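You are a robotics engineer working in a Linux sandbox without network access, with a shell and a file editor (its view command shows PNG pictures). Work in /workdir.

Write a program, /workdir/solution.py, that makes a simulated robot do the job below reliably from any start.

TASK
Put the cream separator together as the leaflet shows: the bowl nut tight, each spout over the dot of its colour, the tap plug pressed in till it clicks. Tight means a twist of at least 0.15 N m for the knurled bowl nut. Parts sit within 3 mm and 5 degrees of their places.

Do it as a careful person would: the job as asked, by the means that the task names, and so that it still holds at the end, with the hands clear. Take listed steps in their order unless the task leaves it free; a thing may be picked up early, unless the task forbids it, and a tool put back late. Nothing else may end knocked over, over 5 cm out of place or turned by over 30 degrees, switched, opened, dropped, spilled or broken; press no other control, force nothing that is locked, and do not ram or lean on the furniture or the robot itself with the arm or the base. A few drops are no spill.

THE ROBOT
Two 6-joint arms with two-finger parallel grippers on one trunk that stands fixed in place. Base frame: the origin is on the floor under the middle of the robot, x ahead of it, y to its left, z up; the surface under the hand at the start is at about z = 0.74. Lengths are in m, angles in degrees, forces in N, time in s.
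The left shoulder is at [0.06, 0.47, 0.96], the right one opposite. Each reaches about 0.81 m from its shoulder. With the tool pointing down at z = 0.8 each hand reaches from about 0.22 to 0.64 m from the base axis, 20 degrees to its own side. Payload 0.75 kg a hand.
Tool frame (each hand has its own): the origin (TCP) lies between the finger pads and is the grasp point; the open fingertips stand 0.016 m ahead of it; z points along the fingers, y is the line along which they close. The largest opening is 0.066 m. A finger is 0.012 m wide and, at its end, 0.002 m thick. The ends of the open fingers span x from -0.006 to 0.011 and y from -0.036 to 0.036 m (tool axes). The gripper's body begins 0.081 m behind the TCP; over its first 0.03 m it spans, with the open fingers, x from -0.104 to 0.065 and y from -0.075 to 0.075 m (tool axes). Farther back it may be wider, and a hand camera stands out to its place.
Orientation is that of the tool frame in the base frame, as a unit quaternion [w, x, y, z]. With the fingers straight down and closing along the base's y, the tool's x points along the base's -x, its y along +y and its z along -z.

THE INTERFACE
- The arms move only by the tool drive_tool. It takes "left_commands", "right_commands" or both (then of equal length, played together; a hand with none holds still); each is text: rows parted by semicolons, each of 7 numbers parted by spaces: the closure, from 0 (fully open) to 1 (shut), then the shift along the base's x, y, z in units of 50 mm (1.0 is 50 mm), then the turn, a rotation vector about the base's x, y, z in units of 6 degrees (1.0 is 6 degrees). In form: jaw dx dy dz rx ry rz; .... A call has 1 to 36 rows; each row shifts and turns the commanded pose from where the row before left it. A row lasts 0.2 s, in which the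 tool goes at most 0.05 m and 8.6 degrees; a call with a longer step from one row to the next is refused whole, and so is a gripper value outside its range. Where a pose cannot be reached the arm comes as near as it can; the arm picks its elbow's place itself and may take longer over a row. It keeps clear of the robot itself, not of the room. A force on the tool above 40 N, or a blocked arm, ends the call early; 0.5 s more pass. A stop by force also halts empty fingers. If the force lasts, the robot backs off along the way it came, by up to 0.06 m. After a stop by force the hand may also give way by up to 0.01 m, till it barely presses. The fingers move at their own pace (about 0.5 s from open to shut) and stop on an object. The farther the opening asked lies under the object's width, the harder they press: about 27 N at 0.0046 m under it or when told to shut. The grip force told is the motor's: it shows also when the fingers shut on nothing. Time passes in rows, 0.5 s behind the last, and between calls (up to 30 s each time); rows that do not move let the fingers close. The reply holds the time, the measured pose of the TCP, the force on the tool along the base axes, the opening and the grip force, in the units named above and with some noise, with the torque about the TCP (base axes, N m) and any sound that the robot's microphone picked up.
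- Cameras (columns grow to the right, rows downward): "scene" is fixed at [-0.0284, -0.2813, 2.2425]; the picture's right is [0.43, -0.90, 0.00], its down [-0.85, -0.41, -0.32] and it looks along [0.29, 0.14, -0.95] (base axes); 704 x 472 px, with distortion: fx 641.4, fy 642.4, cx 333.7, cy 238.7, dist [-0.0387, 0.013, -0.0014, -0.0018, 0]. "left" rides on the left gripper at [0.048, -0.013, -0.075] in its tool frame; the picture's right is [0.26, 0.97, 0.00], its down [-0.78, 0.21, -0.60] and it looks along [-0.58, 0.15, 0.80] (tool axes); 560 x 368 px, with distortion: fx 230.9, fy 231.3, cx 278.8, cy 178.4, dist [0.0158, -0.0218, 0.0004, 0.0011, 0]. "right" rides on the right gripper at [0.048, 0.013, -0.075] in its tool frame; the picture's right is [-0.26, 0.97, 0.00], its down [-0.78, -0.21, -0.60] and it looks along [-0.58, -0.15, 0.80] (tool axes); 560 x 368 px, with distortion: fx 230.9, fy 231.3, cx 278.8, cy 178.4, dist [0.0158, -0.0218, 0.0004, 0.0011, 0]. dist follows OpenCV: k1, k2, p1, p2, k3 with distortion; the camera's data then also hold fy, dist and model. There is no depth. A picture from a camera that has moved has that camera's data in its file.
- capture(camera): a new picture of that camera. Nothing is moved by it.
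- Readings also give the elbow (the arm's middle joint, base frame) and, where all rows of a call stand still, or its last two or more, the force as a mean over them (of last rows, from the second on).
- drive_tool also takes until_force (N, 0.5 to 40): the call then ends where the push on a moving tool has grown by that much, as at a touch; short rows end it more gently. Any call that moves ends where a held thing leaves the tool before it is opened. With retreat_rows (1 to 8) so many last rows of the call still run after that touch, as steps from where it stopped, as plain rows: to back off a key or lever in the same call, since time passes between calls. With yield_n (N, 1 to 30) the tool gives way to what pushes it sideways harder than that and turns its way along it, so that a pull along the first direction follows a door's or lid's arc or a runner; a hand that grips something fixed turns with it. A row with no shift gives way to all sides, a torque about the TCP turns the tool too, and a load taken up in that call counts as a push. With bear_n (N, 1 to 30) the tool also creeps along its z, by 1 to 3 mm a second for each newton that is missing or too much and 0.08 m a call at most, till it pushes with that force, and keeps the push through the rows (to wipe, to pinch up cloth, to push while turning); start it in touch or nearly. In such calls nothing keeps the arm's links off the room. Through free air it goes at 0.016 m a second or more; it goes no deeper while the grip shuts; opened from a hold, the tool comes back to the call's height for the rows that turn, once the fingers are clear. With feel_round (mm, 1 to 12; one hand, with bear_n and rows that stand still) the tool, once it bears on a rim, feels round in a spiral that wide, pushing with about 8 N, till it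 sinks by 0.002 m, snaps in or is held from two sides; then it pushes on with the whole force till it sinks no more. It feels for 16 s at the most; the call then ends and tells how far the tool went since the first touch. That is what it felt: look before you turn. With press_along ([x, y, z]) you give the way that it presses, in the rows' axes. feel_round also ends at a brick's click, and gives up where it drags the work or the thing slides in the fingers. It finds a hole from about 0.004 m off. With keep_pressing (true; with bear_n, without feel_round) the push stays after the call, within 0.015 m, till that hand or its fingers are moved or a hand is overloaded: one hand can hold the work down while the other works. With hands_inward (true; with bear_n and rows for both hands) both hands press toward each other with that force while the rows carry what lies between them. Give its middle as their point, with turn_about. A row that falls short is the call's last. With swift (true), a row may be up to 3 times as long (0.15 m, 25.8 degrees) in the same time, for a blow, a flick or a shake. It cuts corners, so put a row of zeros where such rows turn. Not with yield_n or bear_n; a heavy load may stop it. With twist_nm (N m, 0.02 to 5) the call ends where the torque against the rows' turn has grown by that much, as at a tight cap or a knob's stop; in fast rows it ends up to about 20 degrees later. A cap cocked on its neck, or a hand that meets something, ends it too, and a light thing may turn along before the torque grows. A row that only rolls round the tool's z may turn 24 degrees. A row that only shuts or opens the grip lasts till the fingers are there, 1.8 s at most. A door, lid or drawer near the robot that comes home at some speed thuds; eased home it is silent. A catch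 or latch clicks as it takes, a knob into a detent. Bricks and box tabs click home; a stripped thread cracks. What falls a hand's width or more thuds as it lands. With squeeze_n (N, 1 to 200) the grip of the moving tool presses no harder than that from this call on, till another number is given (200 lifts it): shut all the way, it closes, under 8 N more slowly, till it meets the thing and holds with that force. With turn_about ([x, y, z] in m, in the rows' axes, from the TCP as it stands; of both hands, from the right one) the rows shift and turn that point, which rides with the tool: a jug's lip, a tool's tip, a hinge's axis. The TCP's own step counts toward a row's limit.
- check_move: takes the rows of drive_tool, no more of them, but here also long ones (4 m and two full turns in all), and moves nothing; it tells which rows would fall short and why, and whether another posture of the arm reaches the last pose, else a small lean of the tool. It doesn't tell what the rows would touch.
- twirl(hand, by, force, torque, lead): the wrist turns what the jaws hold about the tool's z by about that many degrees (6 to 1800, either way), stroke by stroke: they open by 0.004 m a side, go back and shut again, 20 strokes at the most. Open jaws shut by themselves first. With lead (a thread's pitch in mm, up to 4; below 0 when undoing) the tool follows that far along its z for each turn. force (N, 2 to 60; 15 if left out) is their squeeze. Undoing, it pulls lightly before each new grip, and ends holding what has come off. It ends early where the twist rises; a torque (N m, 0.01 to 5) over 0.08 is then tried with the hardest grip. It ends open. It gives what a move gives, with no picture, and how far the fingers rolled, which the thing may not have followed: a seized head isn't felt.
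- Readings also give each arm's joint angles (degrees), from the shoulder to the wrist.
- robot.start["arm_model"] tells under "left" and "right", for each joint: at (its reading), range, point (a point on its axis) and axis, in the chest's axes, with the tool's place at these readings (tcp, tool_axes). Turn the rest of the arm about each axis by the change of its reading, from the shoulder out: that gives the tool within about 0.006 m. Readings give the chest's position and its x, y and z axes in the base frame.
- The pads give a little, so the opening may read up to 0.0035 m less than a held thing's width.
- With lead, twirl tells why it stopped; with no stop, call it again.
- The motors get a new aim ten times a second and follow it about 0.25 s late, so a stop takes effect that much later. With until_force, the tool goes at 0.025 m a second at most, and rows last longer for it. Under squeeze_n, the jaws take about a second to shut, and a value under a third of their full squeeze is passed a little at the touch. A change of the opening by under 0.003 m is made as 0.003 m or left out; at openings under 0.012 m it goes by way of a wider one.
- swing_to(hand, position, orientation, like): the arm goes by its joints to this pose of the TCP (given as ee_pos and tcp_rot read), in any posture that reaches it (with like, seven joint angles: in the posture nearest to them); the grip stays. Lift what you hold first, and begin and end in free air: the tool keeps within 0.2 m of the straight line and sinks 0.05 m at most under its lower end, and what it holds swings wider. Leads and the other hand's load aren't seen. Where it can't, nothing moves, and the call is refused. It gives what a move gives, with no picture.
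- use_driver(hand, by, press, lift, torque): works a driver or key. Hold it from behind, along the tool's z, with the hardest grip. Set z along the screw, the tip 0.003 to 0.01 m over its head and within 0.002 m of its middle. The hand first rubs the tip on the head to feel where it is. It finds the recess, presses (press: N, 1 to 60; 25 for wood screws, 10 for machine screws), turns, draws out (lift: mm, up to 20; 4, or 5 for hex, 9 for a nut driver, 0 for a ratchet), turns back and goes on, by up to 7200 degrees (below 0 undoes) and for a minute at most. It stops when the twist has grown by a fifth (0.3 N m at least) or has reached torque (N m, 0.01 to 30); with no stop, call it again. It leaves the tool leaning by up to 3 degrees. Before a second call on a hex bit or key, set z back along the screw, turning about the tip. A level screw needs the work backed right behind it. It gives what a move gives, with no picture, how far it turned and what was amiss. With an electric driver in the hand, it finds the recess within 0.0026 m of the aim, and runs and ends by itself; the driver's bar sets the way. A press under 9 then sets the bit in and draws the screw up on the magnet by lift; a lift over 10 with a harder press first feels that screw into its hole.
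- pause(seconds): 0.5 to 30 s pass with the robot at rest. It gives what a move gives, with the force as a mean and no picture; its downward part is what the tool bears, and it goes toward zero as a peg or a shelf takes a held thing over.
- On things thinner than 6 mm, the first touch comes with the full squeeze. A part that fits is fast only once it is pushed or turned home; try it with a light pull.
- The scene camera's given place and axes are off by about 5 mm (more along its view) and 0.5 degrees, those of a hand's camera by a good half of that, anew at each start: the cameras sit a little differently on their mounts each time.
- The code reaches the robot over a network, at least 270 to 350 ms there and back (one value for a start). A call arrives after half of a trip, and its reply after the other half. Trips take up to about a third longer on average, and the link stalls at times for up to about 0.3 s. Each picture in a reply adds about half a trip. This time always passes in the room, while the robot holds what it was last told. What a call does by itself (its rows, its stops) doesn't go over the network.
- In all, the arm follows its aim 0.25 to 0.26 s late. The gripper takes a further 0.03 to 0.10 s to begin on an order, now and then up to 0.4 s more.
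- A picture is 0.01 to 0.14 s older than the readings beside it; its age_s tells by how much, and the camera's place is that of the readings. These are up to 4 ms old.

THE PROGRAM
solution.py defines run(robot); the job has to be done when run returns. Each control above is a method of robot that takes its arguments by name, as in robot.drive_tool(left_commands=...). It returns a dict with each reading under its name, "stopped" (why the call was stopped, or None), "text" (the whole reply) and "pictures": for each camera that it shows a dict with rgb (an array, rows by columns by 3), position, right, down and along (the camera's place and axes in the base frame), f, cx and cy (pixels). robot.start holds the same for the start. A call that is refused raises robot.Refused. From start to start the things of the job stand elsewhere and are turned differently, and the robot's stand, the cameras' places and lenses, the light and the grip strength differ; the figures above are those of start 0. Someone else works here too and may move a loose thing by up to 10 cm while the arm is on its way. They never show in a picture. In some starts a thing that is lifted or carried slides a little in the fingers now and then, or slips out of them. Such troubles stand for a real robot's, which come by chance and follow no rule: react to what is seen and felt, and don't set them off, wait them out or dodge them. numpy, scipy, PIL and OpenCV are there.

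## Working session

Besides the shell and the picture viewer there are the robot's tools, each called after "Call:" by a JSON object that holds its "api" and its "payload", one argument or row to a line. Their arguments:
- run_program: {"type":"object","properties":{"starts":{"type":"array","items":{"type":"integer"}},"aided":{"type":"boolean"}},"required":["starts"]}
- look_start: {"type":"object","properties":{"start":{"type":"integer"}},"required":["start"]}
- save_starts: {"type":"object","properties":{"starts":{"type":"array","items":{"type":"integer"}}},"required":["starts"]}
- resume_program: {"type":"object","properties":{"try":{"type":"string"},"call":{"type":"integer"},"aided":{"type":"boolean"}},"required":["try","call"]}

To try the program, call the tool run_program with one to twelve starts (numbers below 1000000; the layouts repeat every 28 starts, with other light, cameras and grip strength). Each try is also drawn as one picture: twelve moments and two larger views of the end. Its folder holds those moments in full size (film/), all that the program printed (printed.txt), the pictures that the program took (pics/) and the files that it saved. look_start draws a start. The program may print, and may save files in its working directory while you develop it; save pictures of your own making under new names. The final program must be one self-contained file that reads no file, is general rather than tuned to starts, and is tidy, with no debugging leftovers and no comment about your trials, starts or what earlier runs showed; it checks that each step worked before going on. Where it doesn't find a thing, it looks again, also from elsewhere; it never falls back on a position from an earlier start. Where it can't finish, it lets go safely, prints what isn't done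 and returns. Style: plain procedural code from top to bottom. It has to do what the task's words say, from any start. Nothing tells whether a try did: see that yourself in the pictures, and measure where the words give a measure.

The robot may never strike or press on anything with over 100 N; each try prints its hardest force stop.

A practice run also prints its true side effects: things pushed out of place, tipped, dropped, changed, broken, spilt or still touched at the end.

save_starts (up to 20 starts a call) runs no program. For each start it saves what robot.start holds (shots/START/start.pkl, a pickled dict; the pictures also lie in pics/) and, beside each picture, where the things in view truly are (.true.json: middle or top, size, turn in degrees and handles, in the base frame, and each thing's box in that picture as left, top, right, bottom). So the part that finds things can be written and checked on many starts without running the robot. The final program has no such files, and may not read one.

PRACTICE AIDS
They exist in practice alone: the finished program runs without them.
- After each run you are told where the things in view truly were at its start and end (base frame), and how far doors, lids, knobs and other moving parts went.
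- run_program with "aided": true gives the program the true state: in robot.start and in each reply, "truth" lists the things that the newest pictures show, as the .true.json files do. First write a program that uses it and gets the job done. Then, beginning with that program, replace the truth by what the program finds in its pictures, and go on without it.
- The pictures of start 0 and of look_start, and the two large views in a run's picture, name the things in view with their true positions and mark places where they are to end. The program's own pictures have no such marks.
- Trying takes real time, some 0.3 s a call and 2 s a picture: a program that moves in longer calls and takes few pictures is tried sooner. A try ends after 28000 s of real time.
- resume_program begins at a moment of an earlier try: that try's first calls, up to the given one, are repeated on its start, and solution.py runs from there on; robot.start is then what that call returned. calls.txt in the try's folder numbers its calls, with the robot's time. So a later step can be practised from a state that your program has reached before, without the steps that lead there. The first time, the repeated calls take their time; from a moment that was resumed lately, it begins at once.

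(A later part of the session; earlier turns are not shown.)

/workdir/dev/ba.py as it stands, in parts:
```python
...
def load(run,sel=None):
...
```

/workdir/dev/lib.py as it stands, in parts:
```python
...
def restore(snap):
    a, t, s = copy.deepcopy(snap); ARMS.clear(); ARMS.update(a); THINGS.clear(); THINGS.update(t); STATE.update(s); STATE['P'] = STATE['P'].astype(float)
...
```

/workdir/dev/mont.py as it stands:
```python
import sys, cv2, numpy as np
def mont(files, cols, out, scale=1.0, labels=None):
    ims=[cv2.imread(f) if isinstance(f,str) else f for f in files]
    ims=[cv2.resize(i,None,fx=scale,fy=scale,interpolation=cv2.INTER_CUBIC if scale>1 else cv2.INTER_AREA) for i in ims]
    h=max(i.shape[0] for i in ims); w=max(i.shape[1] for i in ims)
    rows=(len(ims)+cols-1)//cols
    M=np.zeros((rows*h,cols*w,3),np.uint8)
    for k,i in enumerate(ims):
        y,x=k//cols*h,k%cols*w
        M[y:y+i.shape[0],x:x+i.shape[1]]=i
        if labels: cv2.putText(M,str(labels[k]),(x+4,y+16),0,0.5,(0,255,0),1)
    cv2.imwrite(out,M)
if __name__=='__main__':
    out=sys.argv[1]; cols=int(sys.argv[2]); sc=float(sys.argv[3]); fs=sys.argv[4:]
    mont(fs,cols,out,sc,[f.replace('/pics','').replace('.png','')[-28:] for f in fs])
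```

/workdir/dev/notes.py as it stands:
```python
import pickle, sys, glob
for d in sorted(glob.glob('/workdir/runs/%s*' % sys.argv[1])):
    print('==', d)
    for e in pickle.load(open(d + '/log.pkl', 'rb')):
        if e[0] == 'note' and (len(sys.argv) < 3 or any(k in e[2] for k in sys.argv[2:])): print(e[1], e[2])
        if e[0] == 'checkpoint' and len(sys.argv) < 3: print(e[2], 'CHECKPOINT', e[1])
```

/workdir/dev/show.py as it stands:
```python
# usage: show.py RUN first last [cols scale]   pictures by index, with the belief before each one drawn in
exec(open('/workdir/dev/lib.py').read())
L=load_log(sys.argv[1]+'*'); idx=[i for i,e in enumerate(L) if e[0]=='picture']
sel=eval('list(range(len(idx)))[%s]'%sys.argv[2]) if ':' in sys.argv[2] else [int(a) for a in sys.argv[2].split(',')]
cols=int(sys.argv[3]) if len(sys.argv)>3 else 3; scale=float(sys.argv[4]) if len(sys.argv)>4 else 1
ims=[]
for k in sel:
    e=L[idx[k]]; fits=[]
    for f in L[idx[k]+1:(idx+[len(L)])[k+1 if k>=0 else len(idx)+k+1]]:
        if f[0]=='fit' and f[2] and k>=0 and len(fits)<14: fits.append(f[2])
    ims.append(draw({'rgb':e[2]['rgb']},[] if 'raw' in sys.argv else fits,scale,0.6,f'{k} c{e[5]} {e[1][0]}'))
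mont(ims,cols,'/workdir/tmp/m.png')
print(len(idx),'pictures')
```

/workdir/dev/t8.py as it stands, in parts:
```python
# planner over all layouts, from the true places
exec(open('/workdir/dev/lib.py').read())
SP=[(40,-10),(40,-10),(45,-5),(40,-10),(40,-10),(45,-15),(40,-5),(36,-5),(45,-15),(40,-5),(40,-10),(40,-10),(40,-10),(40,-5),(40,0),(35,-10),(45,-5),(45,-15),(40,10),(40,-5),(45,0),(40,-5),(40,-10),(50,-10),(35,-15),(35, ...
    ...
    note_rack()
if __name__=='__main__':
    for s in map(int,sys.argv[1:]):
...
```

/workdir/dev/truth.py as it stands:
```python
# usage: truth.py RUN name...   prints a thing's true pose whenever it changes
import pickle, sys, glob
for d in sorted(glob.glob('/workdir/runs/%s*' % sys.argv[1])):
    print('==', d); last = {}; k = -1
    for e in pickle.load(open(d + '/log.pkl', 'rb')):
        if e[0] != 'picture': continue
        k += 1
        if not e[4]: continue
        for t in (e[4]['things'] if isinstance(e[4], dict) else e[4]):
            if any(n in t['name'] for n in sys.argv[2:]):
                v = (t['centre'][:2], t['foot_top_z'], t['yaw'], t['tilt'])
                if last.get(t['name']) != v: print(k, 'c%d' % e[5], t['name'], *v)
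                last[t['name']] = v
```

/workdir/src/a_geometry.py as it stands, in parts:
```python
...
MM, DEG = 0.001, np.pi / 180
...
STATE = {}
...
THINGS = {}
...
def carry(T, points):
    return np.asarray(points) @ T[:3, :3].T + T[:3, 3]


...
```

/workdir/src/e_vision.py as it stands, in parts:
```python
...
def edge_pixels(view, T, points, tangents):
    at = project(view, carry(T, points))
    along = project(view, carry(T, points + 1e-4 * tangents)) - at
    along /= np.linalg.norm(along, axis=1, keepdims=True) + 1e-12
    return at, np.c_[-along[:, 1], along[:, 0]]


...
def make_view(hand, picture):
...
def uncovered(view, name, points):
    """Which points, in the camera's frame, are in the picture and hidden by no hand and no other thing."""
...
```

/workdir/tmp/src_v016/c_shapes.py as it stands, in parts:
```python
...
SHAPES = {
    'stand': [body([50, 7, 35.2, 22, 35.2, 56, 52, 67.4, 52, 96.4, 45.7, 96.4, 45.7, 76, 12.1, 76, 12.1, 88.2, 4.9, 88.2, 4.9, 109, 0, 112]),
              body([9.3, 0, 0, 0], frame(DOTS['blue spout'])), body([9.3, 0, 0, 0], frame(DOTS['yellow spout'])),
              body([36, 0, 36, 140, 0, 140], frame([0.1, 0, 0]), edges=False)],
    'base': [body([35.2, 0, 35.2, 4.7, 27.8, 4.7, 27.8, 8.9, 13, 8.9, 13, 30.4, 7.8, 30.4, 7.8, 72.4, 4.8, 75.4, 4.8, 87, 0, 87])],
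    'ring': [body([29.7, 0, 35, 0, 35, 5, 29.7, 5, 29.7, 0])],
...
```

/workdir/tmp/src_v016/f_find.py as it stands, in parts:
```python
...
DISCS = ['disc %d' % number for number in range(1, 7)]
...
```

```bash
cd /workdir; cat > dev/n.sh <<'EOF'
#!/bin/bash
# n.sh RUN [from_call to_call] : notes without the survey
python /workdir/dev/notes.py $1 | grep -v '^[0-9]* find ' | awk -v a=${2:-0} -v b=${3:-99999} '$1=="=="||($1>=a&&$1<=b)' | sed 's/np.float64//g; s/  */ /g; s/\[ /[/g' | cut -c1-${W:-190}
EOF
chmod +x dev/n.sh; dev/n.sh 017_start2 0 70 | head -40; dev/n.sh 017_start7 0 62 | head -40
```

```text
== /workdir/runs/017_start2
26 CHECKPOINT survey
26 plan blue spout right 25 0.99
26 post left 4 [3.7 -inf -inf -inf 8.2 -inf -inf -inf -inf -inf 8.1 7.9 -inf -inf -inf -inf]
29 take look blue spout 0.60 [-0.2 0.7 -0.1 -0.1 -0.1 -1.4]
32 closed [-0.5 0.9 0.8] after [-0.6 1.1 1.3] width 0.00 24.20
32 TROUBLE blue spout the grip missed it
34 plan blue spout right 25 1.00
34 post left 0 [8.5 -inf -inf -inf 8.2 -inf -inf -inf -inf -inf 8.1 8. -inf -inf -inf -inf]
36 take look blue spout None [0. 0. 0. 0. 0. 0.]
36 TROUBLE blue spout it is no longer where it was
40 search blue spout right [270. -250. 1000.]
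40 found blue spout [285.6 -236.3 740. ]
40 plan blue spout right 25 1.01
40 post left 0 [8.4 -inf -inf -inf 8.2 -inf -inf -inf -inf -inf 8.1 7.9 -inf -inf -inf -inf]
42 take look blue spout 0.61 [0.8 0.8 -0. -0.2 -0. 0.3]
46 closed [0.2 -0.3 0.9] after [-0.3 -1. 0.8] width 4.80 30.50
48 hunted
48 sight blue spout 0.50 moved [2.8 0.2 0.1 0.3 0.4 1.4] [None] w 4.80
51 sight blue spout 0.48 moved [-0.3 0.4 0.5 0.1 -0.3 1.4] [None] w 4.80
52 watch l blue spout None [0.49] [2.4 103.1 1.4 -1.5] [2.8 102.9 1.4 -1.5]
55 sight blue spout 0.47 moved [-0.1 0.3 0.1 0. -0.1 0.8] [None] w 4.80
56 watch l blue spout 0.59 [None] [2.6 12.6 0.5 -0.7] [5.9 13.9 0.5 -1.4]
57 down to 3.50 [0.9 0. 5.9] [2.7, 2.7, 4.6]
58 down to 1.50 [-0.9 0.2 1.2] [-2.6, -1.1, 1.7]
59 watch l blue spout 0.60 [0.45] [0.8 1.1 0.2 0.3] [1.7 1.6 0.6 0.5]
62 inspect l blue spout 0.62 [0.47] [3.3 0.5 0.5 -0.2] [(-0.2)]
62 post right 0 [8.5 -inf 7.7 8.1 7.3 7.7 8.1 7.2 7.5 7.9 7.3 7.6 8. 7. 7.4 7.9]
63 inspect r blue spout 0.52 [None] [3.2 0.4 0.5 -0.3] [(-0.3)]
63 TROUBLE blue spout it does not sit right
== /workdir/runs/017_start23
26 CHECKPOINT survey
26 plan blue spout right 25 0.92
26 post left 4 [3.7 8.1 -inf -inf 8.2 -inf -inf -inf -inf -inf -inf -inf -inf -inf -inf -inf]
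29 take look blue spout 0.63 [-0.1 0. -0.1 0.5 0.2 -1.1]
32 closed [0.5 0.5 0.3] after [0.3 0.7 0.6] width 5.70 32.90
34 hunted
34 sight blue spout 0.57 moved [0.2 -0.3 0.3 -0.6 -0.1 -0.4] [None] w 5.70
37 sight blue spout 0.55 moved [0.2 0.7 -0.3 -0.3 0.1 0.5] [None] w 5.70
38 watch l blue spout 0.41 [0.5] [0.9 104.3 1.4 -0.6] [3.9 106.2 1.1 -0.9]
== /workdir/runs/017_start7
26 CHECKPOINT survey
26 plan blue spout right 15 0.79
26 post left 5 [3.7 -inf -inf -inf 8.2 8.2 -inf -inf -inf -inf 8.1 -inf -inf -inf -inf -inf]
29 take look blue spout 0.62 [-1.1 -0.5 -0.2 -0.1 -0. 0.7]
34 closed [-0.2 -0.4 -0.4] after [-0.4 -0.7 -0.1] width 5.80 33.00
36 hunted
36 sight blue spout 0.52 moved [0.3 -0.2 0.5 1.1 -0.1 4.9] [0.51] w 5.80
39 hunted
39 sight blue spout 0.45 moved [0.7 0.9 -0.7 2. 0.4 7.7] [None] w 5.80
40 watch l blue spout 0.47 [0.54] [3.5 109.4 0.5 -8.1] [3.3 108.5 0.4 -7.2]
43 sight blue spout 0.49 moved [-0.4 -0.6 1.1 0. -0.2 -0.2] [None] w 5.80
44 watch l blue spout 0.48 [None] [1.1 8.7 0.2 -0. ] [2.3 8.7 0.1 0.2]
45 down to 3.50 [-0.6 -0.2 3.7] [2.5, 2.3, 3.8]
46 down to 1.50 [-1.7 0.4 2.2] [2.9, 2.9, 4.3]
47 watch l blue spout 0.50 [None] [1.7 2.2 0. 0.1] [1.3 2.2 0.2 -0.1]
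50 pipe swung blue spout 18.00 0.74
50 inspect l blue spout 0.55 [None] [0.1 -1.2 0.6 17.6] [(17.6)]
50 post right 0 [8.5 -inf 7.7 8.1 7.3 7.7 8.2 7.1 7.6 8. 7.3 7.7 -inf 7. 7.5 -inf]
51 inspect r blue spout 0.59 [None] [0.2 -0.9 0.6 17.5] [(17.5)]
51 turn spout blue spout left 17.51 0.20
54 watch l blue spout 0.48 [0.56] [0.2 -0.9 0.6 17.5] [0.6 -1. 0.7 17.5]
60 inspect r blue spout None [None] [0. 0. 0. -0.] [(-0.0)]
60 post left 0 [8.2 -inf 7.8 8.1 7.5 7.7 8.1 7.5 7.8 8.2 7.5 7.8 8. 7.5 7.8 8.2]
61 pipe swung blue spout -8.00 0.63
61 inspect l blue spout None [0.47] [0.1 0. 0. -8. ] [(-8.0)]
61 TROUBLE blue spout it does not show on the machine
```

```bash
cd /workdir; python dev/truth.py 017_start7 skim | cut -c1-120;  python dev/truth.py 017_start2 skim | cut -c1-120; python dev/show.py 017_start7 13:22 3 0.8
```

```text
== /workdir/runs/017_start7
0 c3 skim milk spout [0.281, -0.218] [0.74, 0.798] -15.0 0
13 c36 skim milk spout [0.281, -0.218] [0.79, 0.848] -16.0 0
14 c39 skim milk spout [0.335, -0.024] [0.937, 0.997] 130.0 1
15 c40 skim milk spout [0.335, -0.024] [0.936, 0.997] 130.0 1
16 c43 skim milk spout [0.333, -0.032] [0.837, 0.898] 137.0 1
18 c47 skim milk spout [0.331, -0.029] [0.831, 0.891] 137.0 1
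19 c50 skim milk spout [0.332, -0.029] [0.829, 0.887] 137.0 0
22 c60 skim milk spout [0.341, -0.02] [0.825, 0.904] 120.0 8
== /workdir/runs/017_start2
0 c3 skim milk spout [0.353, -0.213] [0.74, 0.798] -18.0 0
13 c33 skim milk spout [0.314, -0.247] [0.74, 0.798] -19.0 0
20 c48 skim milk spout [0.313, -0.248] [0.789, 0.848] -21.0 0
21 c51 skim milk spout [0.435, -0.024] [0.932, 0.993] 123.0 2
23 c55 skim milk spout [0.434, -0.021] [0.842, 0.901] 125.0 0
25 c59 skim milk spout [0.435, -0.025] [0.829, 0.89] 127.0 1
26 c62 skim milk spout [0.436, -0.024] [0.829, 0.887] 126.0 0
== /workdir/runs/017_start23
0 c3 skim milk spout [0.431, -0.268] [0.74, 0.798] -15.0 0
13 c34 skim milk spout [0.43, -0.269] [0.789, 0.848] -15.0 0
14 c37 skim milk spout [0.484, -0.075] [0.933, 0.994] 127.0 1
16 c41 skim milk spout [0.483, -0.078] [0.839, 0.899] 128.0 1
18 c45 skim milk spout [0.484, -0.076] [0.83, 0.89] 129.0 1
19 c48 skim milk spout [0.485, -0.076] [0.829, 0.887] 129.0 0
22 c58 skim milk spout [0.486, -0.073] [0.829, 0.887] 126.0 0
30 c77 skim milk spout [0.486, -0.073] [0.829, 0.887] 125.0 0
34 c91 skim milk spout [0.487, -0.073] [0.829, 0.887] 125.0 0
50 pictures
```

View /workdir/tmp/m.png

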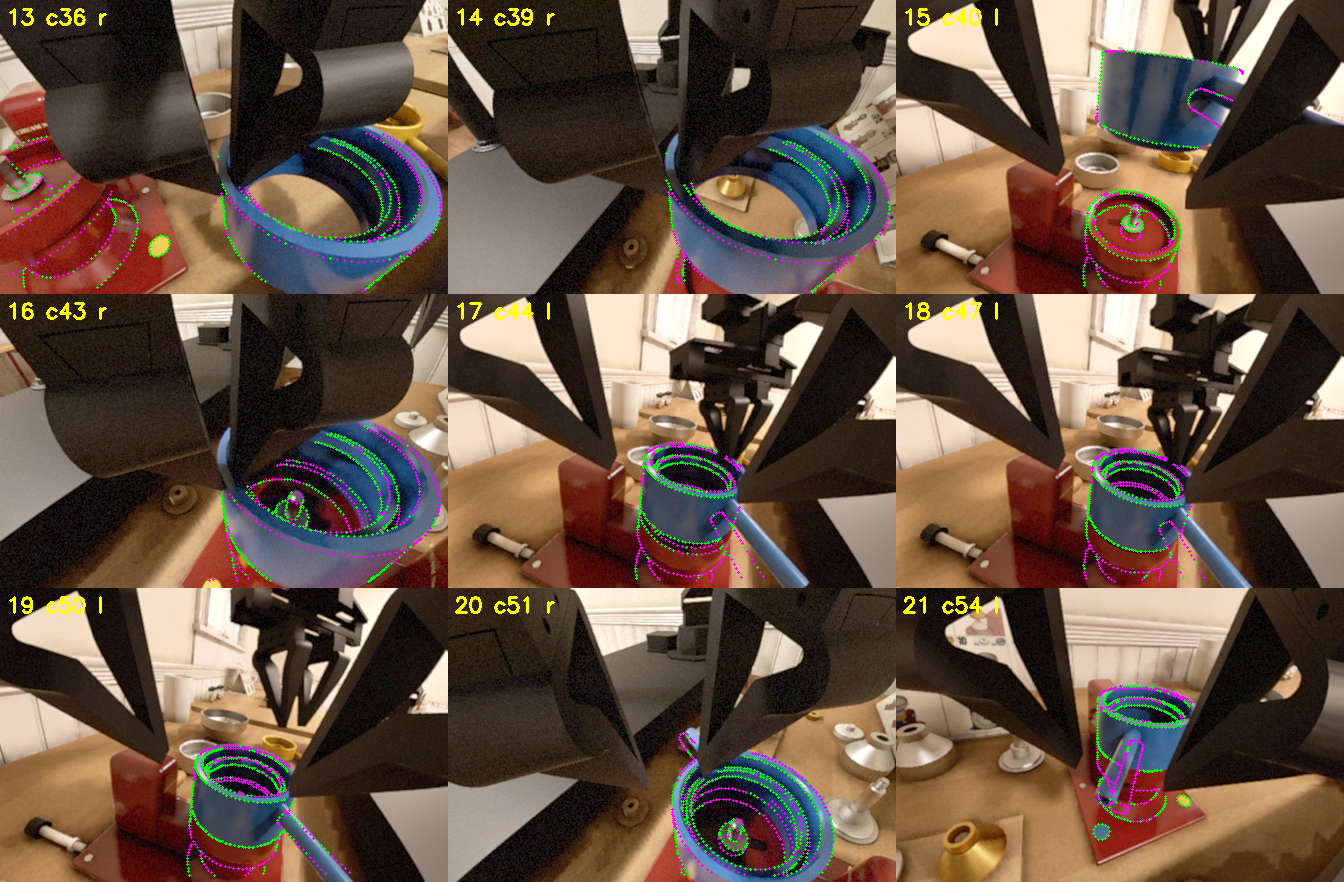

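```bash
cd /workdir; cat > dev/crop.py <<'EOF'
# crop.py scale cols gamma RUN:idx:x0,y0,w,h ...   crops (in the upright picture's pixels) of logged pictures
import sys, pickle, glob, cv2, numpy as np
sys.path.insert(0,'/workdir/dev'); from mont import mont
sc=float(sys.argv[1]); cols=int(sys.argv[2]); g=float(sys.argv[3]); ims=[]; cache={}
for a in sys.argv[4:]:
    run,i,b=a.split(':'); x,y,w,h=map(int,b.split(','))
    if run not in cache: cache[run]=[e for e in pickle.load(open(glob.glob('/workdir/runs/%s*'%run)[0]+'/log.pkl','rb')) if e[0]=='picture']
    im=cv2.rotate(cache[run][int(i)][2]['rgb'][...,::-1].copy(),cv2.ROTATE_180)[y:y+h,x:x+w]
    ims.append(cv2.resize((255*(im/255.)**g).astype(np.uint8),None,fx=sc,fy=sc,interpolation=cv2.INTER_CUBIC))
mont(ims,cols,'/workdir/tmp/m.png')
EOF
python dev/show.py 017_start23 19,26,27,28,30,31,33,34,35 3 0.8 raw; cp tmp/m.png tmp/m1.png; python dev/crop.py 2.4 2 0.7 017_start7:15:200,40,260,328 017_start7:19:220,168,260,200 
```

```text
63 pictures
```

View /workdir/tmp/m1.png

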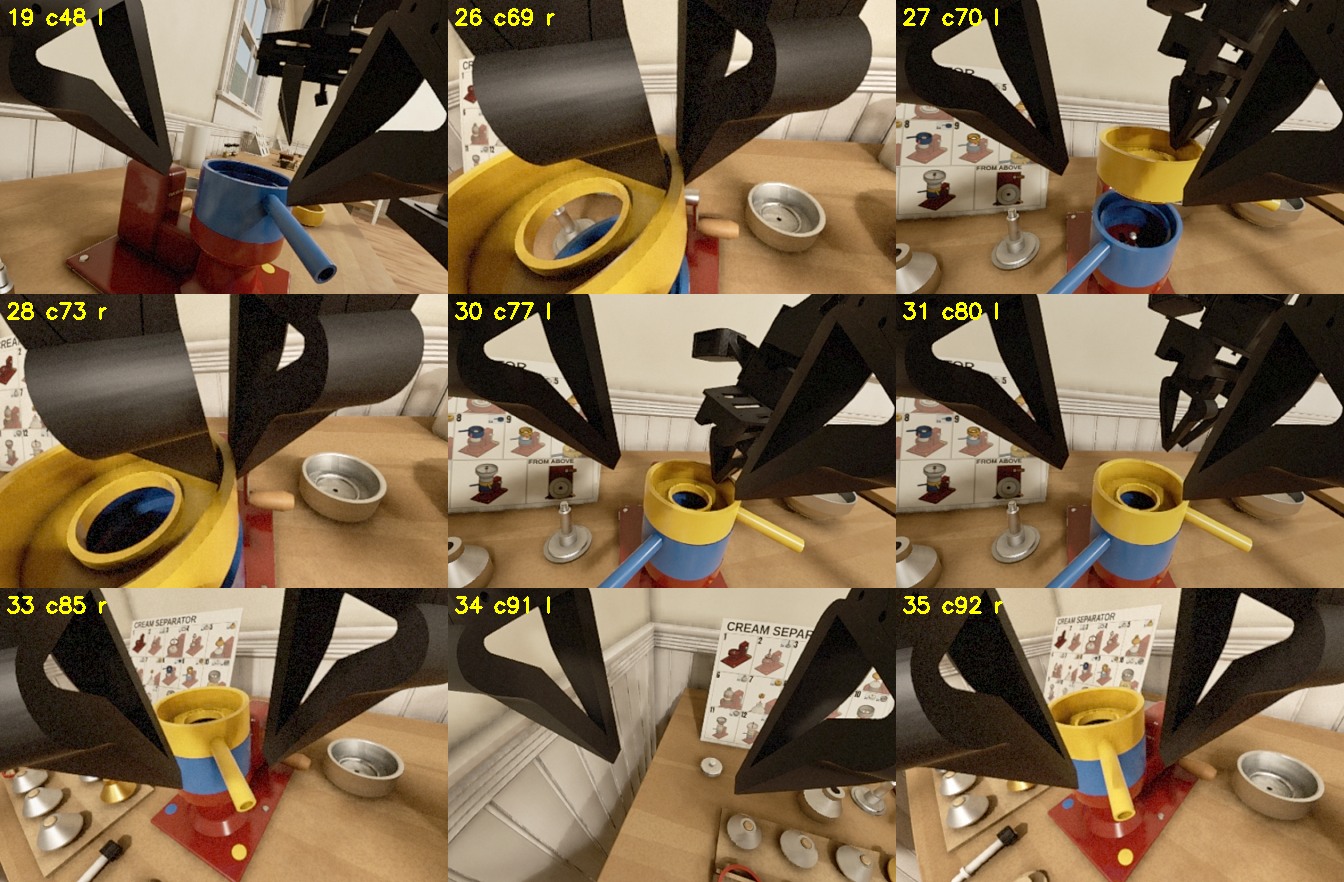

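```bash
cd /workdir; cat dev/ba2.py | cut -c1-220 | head -60; dev/n.sh 017_start23 38 200 | grep -v "post\|down to" | head -70
```

```text
import sys; sys.path.insert(0,'dev')
from ba import *
import ba
# parametric profiles: names in tuples are parameters (mm)
SPEC={
'disc':([('R',0),('R','e'),('r','H'),('h','H')],dict(R=30,e=1.5,r=13.5,H=24.3,h=8.5)),
'brass':([('R',0),('R','e'),('r','H'),('r','T'),('h','T')],dict(R=30,e=1.5,r=12,H=24.3,T=34.3,h=8.5)),
'ring':([('r',0),('R',0),('R','H'),('r','H'),('r',0)],dict(r=30,R=35,H=5)),
'hood':([('R',0),('R','a'),('r','b'),('r','H'),('h','H')],dict(R=35,a=28,r=15,b=56,H=66,h=7.5)),
'nut':([('R',0),('R','H'),('h','H')],dict(R=14.5,H=13,h=4.5)),
'float':([('R',0),('R','a'),('r','a'),('r','H'),(0,'H')],dict(R=25,a=10,r=6.5,H=26)),
'base':([('R',0),('R','a'),('p','a'),('p','b'),('c','b'),('c','d'),('t','d'),('t','e'),('s','f'),('s','H'),(0,'H')],dict(R=35,a=3,p=29.5,b=8,c=12.5,d=26,t=8,e=72,s=5,f=75,H=87)),
'chamber':([('R','z'),('R','H'),('r','H'),('r','f'),('a','f'),('a','g'),('b','g'),('b','f'),('h','f')],dict(z=5,R=52,H=46,r=46.5,f=10,a=30,g=16,b=27,h=3.5)),
'tank':([('b',0),('R','a'),('R','H'),('r','H'),('r','c'),('d','f'),('s','f'),('s','g'),('h','g')],dict(b=48,R=80,a=50,H=80,r=76,c=50,d=47,f=10,s=10,g=26,h=5.5)),
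'stand':([('F',8),('c','g'),('c','a'),('R','b'),('R','H'),('r','H'),('r','f'),('w','f'),('w','W'),('s','W'),('s','T'),(0,'U')],dict(F=46,c=36,g=22,a=55,R=52,b=64,H=96,r=46,f=78,w=12,W=87,s=5,T=108,U=112)),
'skim':([('R','z'),('R','H'),('r','H'),('r','f'),('i','f'),('i','g')],dict(z=5,R=52,H=58,r=45.5,f=42,i=40,g=30)),
'cream':([('R','z'),('R','H'),('r','H'),('r','f'),('a','f'),('a','g'),('b','g'),('b',0)],dict(z=5,R=52,H=42,r=45.5,f=14,a=25,g=21,b=21.5)),
'holder':([('R',0),('R','a'),('r','a'),('r','H'),('h','H')],dict(R=24,a=4,r=12,H=20,h=5.5)),
'plate':(None,dict(x0=-73,x1=135,y=78,z=7,dx=-44,dy=62,dr=9)),
}
FIX={(n,'H') for n in 'disc ring hood nut float base chamber tank skim cream holder'.split()}|{('brass','T')}
PAR={n:dict(s[1]) for n,s in SPEC.items()}
def prof(n,par): return np.array([[par[v] if isinstance(v,str) else v for v in pt] for pt in SPEC[n][0]],float)/1000
def plate_pts(par,S):
    x0,x1,y,z=[par[k]/1000 for k in ('x0','x1','y','z')]
    C=np.array([[x0,-y,z],[x1,-y,z],[x1,y,z],[x0,y,z],[x0,-y,z]]); i=S[:,1].astype(int); u=S[:,2:3]; line=(S[:,0]==0)[:,None]
    d=C[i+1]-C[i]; a=S[:,2]
    D=np.c_[par['dx']/1000+par['dr']/1000*np.cos(a),S[:,0]*par['dy']/1000+par['dr']/1000*np.sin(a),np.full(len(a),z+0.0003)]
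    return np.where(line,C[i]+u*d,D),np.where(line,d/np.linalg.norm(d,axis=1,keepdims=True),np.c_[-np.sin(a),np.cos(a),0*a])
def geo(n,par,eye,S):
    return plate_pts(par,S) if n=='plate' else points(prof(n,par),eye,S)[:2]
def samp(cam,n,o,px=4):
    eye=cam.p-o; d=np.linalg.norm(eye)
    if n=='plate':
        S=np.array([(0,i,u) for i in (0,2,3) for u in np.linspace(.03,.97,30)]+[(s,0,a) for s in (1,-1) for a in np.arange(14)*2*np.pi/14])
        P,T=plate_pts(PAR[n],S); ok=~hidden(P,eye,segs_of(prof('stand',PAR['stand'])))&~hidden(P-[0.1,0,0],eye-[0.1,0,0],np.array([[.04,0,.04,.14],[.04,.14,0,.14]]))
    else:
        pr=prof(n,PAR[n]); S=samples(pr,eye,px*d/231); S=S[visible(pr,eye,S)]; P,T,ok=points(pr,eye,S)
    ok&=inview(cam,P+o)
    for m,o2 in cam.objs:
        if m not in (n,'plate') and np.linalg.norm(o2-o)>0.01 and np.linalg.norm(o2-o)<0.3: ok&=~hidden(P+o-o2,cam.p-o2,segs_of(prof(m,PAR[m])))
    return S[ok],P[ok]+o,T[ok]
def allp(cam,px=3,dmax=0.6):
    A=[samp(cam,n,o,px)[1:] for n,o in cam.objs if np.linalg.norm(cam.p-o)<dmax]
    return np.concatenate([a[0] for a in A]),np.concatenate([a[1] for a in A])
def adjust(V,rngs,free=None,dmax=0.42,psig=3.0):
    O={}
    for v in V:
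        v.keys=[(n if n!='plate' else 'stand',tuple(np.round(o0,3))) for (n,o),o0 in zip(v.objs,v.o0)]
        for k,(n,o) in zip(v.keys,v.objs): O.setdefault(k,o.copy())
    ok=list(O); pk=[(n,k) for n in PAR for k in PAR[n] if (free is None or n in free) and (n,k) not in FIX]
    nv=6*len(V); no=3*len(ok); N=nv+no+len(pk)
    for rng in rngs:
        obs=[]
        for vi,v in enumerate(V):
            v.objs=[(n,O[k]) for k,(n,o) in zip(v.keys,v.objs)]
            for k,(n,o) in zip(v.keys,v.objs):
                if np.linalg.norm(v.p-o)>dmax: continue
                S,P,T=samp(v,n,o)
                if len(S)<8: continue
== /workdir/runs/017_start23
38 watch l blue spout 0.41 [0.5] [0.9 104.3 1.4 -0.6] [3.9 106.2 1.1 -0.9]
41 sight blue spout 0.49 moved [0. 0.2 0.1 -0.2 -0.1 0.3] [None] w 5.70
42 watch l blue spout 0.50 [None] [1.8 10.9 0.3 -0.4] [2.6 11.3 0.4 -0.9]
45 watch l blue spout 0.56 [0.46] [0.6 2.3 0. 0.2] [2. 2.1 0.9 0. ]
48 pipe swung blue spout 6.00 0.76
48 inspect l blue spout 0.65 [0.5] [2. -0.2 0.5 5.7] [(5.7)]
49 inspect r blue spout 0.51 [None] [1.9 -0.2 0.5 5.7] [(5.7)]
49 turn spout blue spout left 5.71 0.34
52 watch l blue spout 0.61 [0.65] [1.9 -0.2 0.5 5.7] [1.5 -0.4 0.6 5.3]
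58 inspect r blue spout None [0.67] [0.1 -0. 0. 0. ] [(0.0)]
59 inspect l blue spout 0.68 [0.61] [2.5 -0.4 1. 0.5] [(0.5)]
59 DONE blue spout [('skim milk ', [0.486, -0.073], [0.829, 0.887], 126.0, 0), ('cream spou', [0.416, -0.448], [0.74, 0.782], -98.0, 0), ('float cham', [0.679, -0.273], [0.74, 0.786], 60.0, 
59 CHECKPOINT blue spout
59 plan yellow spout right 20 0.78
62 take look yellow spout 0.63 [0.2 -0.5 0.1 0.1 -0.1 -0.3]
65 closed [-0.2 0.8 -0.2] after [-1.3 -0.2 -0.5] width 4.70 32.60
67 hunted
67 sight yellow spout 0.50 moved [-1.2 0.3 -0.1 -0.4 -0.2 0.6] [None, None] w 4.70
69 sight yellow spout 0.52 moved [0.2 -0.2 -0.1 0.2 0.3 -0.5] [None, None] w 4.70
70 watch l yellow spout 0.52 [None, 0.58] [1.4 56.9 0.8 0.5] [1.3 56.9 0.9 1.7]
73 sight yellow spout 0.55 moved [-0. -0.1 -0. 0.2 -0. -0. ] [None, None] w 4.70
74 watch l yellow spout 0.63 [None, 0.65] [0.4 12.7 0.2 -0.4] [0.8 13. 0.3 -0.4]
77 watch l yellow spout 0.63 [None, 0.63] [0.4 1.1 0.3 0.1] [0.7 1.2 0.4 0.1]
80 pipe swung yellow spout -8.00 0.76
80 inspect l yellow spout 0.65 [None, 0.73] [0.8 0.7 0.4 -7.9] [(-0.3), (-7.9)]
82 inspect r yellow spout 0.63 [None, None] [0.9 0.6 0.5 -7.9] [(-0.3), (-7.9)]
82 turn spout yellow spout right -7.95 0.18
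85 watch r yellow spout 0.55 [0.56, None] [0.9 0.6 0.5 -7.9] [1.2 -0.2 0.6 -8.2]
91 inspect l yellow spout None [None, None] [0. 0. 0. 0.] [(-0.3), (0.0)]
92 inspect r yellow spout 0.58 [0.64, None] [1.9 0.1 0.9 -0.2] [(-0.3), (-0.2)]
92 DONE yellow spout [('skim milk ', [0.487, -0.073], [0.829, 0.887], 125.0, 0), ('cream spou', [0.486, -0.126], [0.879, 0.921], -124.0, 0), ('float cham', [0.679, -0.273], [0.74, 0.786], 60
92 CHECKPOINT yellow spout
92 plan chamber right 35 0.72
95 take look chamber 0.58 [-1.9 0.8 -0.1 0.2 0.2 0. ]
100 closed [0.8 0.5 -1. ] after [1.3 0.2 -1.3] width 5.90 32.50
102 hunted
102 sight chamber 0.39 moved [0.8 -0.9 0.7 0.6 0.1 -0.4] [None, None, None] w 5.90
104 sight chamber 0.43 moved [-0.2 0.3 0.3 -0.1 -0.2 -0.1] [None, None, None] w 5.90
105 watch l chamber 0.65 [None, None, 0.61] [1.1 27.2 0.1 0. ] [1.1 28.4 0.1 0. ]
107 sight chamber 0.40 moved [-0.4 -0.2 0.1 0. -0.4 -0.3] [None, None, None] w 5.90
108 watch l chamber 0.70 [None, None, 0.59] [2. 11.3 0.8 0. ] [2.1 11.1 0.7 0. ]
111 watch l chamber 0.71 [None, None, 0.73] [0.5 2. 0.1 0. ] [0.6 2. 0.5 0. ]
114 inspect l chamber 0.64 [None, None, 0.75] [0.5 -0.7 0.4 0. ] [(-0.3), (-0.3)]
116 inspect r chamber 0.60 [None, None, None] [0.5 -0.7 0.4 0. ] [(-0.3), (-0.3)]
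116 DONE chamber [('skim milk ', [0.487, -0.073], [0.829, 0.887], 125.0, 0), ('cream spou', [0.486, -0.126], [0.879, 0.921], -124.0, 0), ('float cham', [0.504, -0.099], [0.913, 0.959], 90.0,
116 CHECKPOINT chamber
116 relay float left 25 0.82 [260. -70. 740.]
119 take look float 0.74 [-1.3 -0.1 0. -0.1 -0.2 -0. ]
122 closed [-0.1 1.1 -0.9] after [-1.8 0.8 -1.4] width 12.40 33.30
124 hunted
124 sight float 0.64 moved [0.2 -0.1 -1.1 0.5 -0.5 -0.5] [None, None, None, None] w 12.40
126 sight float 0.61 moved [-0.2 -0. 0.4 -0.5 -0.5 0.1] [None, None, None, None] w 12.30
131 plan float right 25 1.14
134 take look float None [0. 0. 0. 0. 0. 0.]
134 TROUBLE float it is no longer where it was
138 search float right [270. -100. 1000.]
140 search float right [270. -100. 1000.]
143 search float left [270. 100. 1000.]
145 search float right [270. -250. 1000.]
147 search float left [380. 100. 1000.]
149 search float right [380. -250. 1000.]
152 search float right [270. 50. 1000.]
154 search float left [580. 420. 1000.]
154 found float [715. 79. 740.]
154 TROUBLE float no hand can bring it home
156 TROUBLE float no hand can bring it home
```

```bash
cd /workdir; python dev/crop.py 2.1 2 0.6 017_start2:21:250,130,310,238 017_start23:14:250,130,310,238 017_start23:26:0,130,310,238 017_start23:39:0,130,310,238
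```

```text
(no output)
```

View /workdir/tmp/m.png

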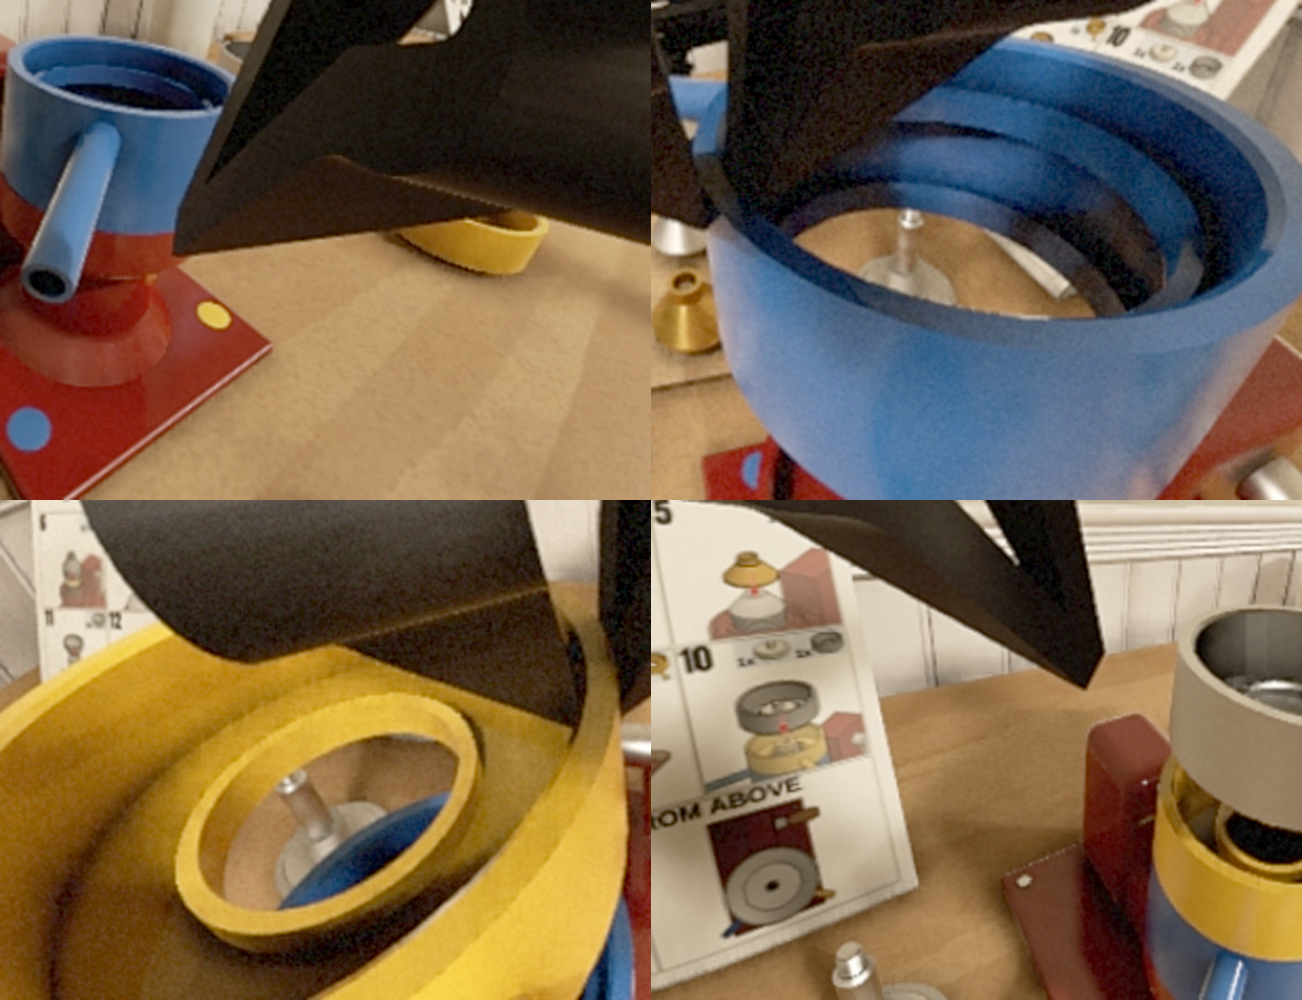

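```bash
cd /workdir; cat > dev/hough.py <<'EOF'
exec(open('/workdir/dev/lib.py').read())
def gather(runs, kinds, dmax=0.3, every=1):
    out = []
    for run in runs:
      for d in sorted(glob.glob('/workdir/runs/%s*' % run)):
        try: L = pickle.load(open(d + '/log.pkl', 'rb'))
        except Exception: continue
        pic = None
        for e in L:
            if e[0] == 'picture': pic = e; done = set(); view = None
            if e[0] == 'fit' and e[2] and pic and e[2]['shown'] > 0.3 and e[2]['quality'] > 0.4 and e[1] not in done:
                kind = 'disc' if e[1] in DISCS else e[1]
                if kind in kinds and np.linalg.norm(e[2]['T'][:3, 3]) < dmax:
                    done.add(e[1]); restore(pic[3]); STATE['heard'] = ''
                    if view is None: view = make_view(pic[1], pic[2]); view['snap'] = pic[3]; view['id'] = (d[-14:], pic[5])
                    out.append([kind, e[1], view, e[2]['T'], e[2]['quality']])
    return out[::every]
def free_of(view, name, T, pts):
    restore(view['snap']); return uncovered(view, name if name in THINGS else None, carry(T, pts))
def hough(obs, kind, rr, zz):
    ang = np.arange(0, 360, 4) * DEG; c, s = np.cos(ang), np.sin(ang)
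    R, Z = np.meshgrid(rr * MM, zz * MM); acc = np.zeros(R.shape); n = 0
    P = np.stack([R[..., None] * c, R[..., None] * s, Z[..., None] + 0 * c], -1); Tn = np.broadcast_to(np.c_[-s, c, 0 * c], P.shape)
    for k, name, view, T, q in obs:
        if k != kind: continue
        at, nm = edge_pixels(view, T, P.reshape(-1, 3), Tn.reshape(-1, 3)); at = at.astype(np.float32).reshape(-1, len(ang), 2); nm = nm.reshape(-1, len(ang), 2)
        gx, gy = (cv2.remap(cv2.Sobel(view['image'], cv2.CV_32F, *o, scale=1 / 8) * view['clear'][..., None], at[..., 0], at[..., 1], cv2.INTER_LINEAR) for o in ((1, 0), (0, 1)))
        gn = np.linalg.norm(gx * nm[..., :1] + gy * nm[..., 1:], axis=-1); gt = np.linalg.norm(-gx * nm[..., 1:] + gy * nm[..., :1], axis=-1)
        e = np.maximum(gn - 3 * gt - 1, 0); acc += (e / (e + 6)).mean(1).reshape(R.shape); n += 1
    return acc / max(n, 1), n
def picture(acc, rr, zz, kind, n, k=7):
    a = acc - 0.8 * cv2.GaussianBlur(acc, (0, 0), 5); a = np.clip(a / a.max(), 0, 1) ** 0.7
    f = k * (rr[1] - rr[0]); im = cv2.applyColorMap(cv2.resize((255 * a[::-1]).astype(np.uint8), None, fx=f, fy=f, interpolation=cv2.INTER_CUBIC), cv2.COLORMAP_INFERNO)
    X = lambda r: int((r - rr[0] + .25) * k); Y = lambda z: int((zz[-1] - z + .25) * k)
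    for r in range(0, 90, 10): cv2.putText(im, '|%d' % r, (X(r) - 2, im.shape[0] - 2), 0, 0.4, (255, 255, 255))
    for z in range(0, 120, 10): cv2.putText(im, '_%d' % z, (0, Y(z)), 0, 0.4, (255, 255, 255))
    for r, z in SHAPES[kind][0]['outline'] / MM: cv2.circle(im, (X(r), Y(z)), 5, (0, 255, 0), 1)
    cv2.putText(im, '%s %d' % (kind, n), (30, 14), 0, 0.5, (255, 255, 255)); return im
if __name__ == '__main__':
    kinds = sys.argv[2].split(','); obs = gather(sys.argv[1].split(','), kinds, float(sys.argv[3])); ims = []
    for kind in kinds:
        o = SHAPES[kind][0]['outline'] / MM; rr = np.arange(0, o[:, 0].max() + 5, .5); zz = np.arange(-4, o[:, 1].max() + 5, .5)
        sel = sorted([x for x in obs if x[0] == kind], key=lambda x: -x[4])[:40]
        acc, n = hough(sel, kind, rr, zz); ims.append(picture(acc, rr, zz, kind, n, int(sys.argv[4]) if len(sys.argv) > 4 else 7))
    H = max(i.shape[0] for i in ims); cv2.imwrite('/workdir/tmp/m.png', np.hstack([np.pad(i, ((H - i.shape[0], 0), (0, 6), (0, 0))) for i in ims]))
EOF
time python dev/hough.py 016,017 "blue spout,yellow spout,chamber" 0.3
```

```text
real	0m35.232s
user	0m50.521s
sys	0m2.311s
```

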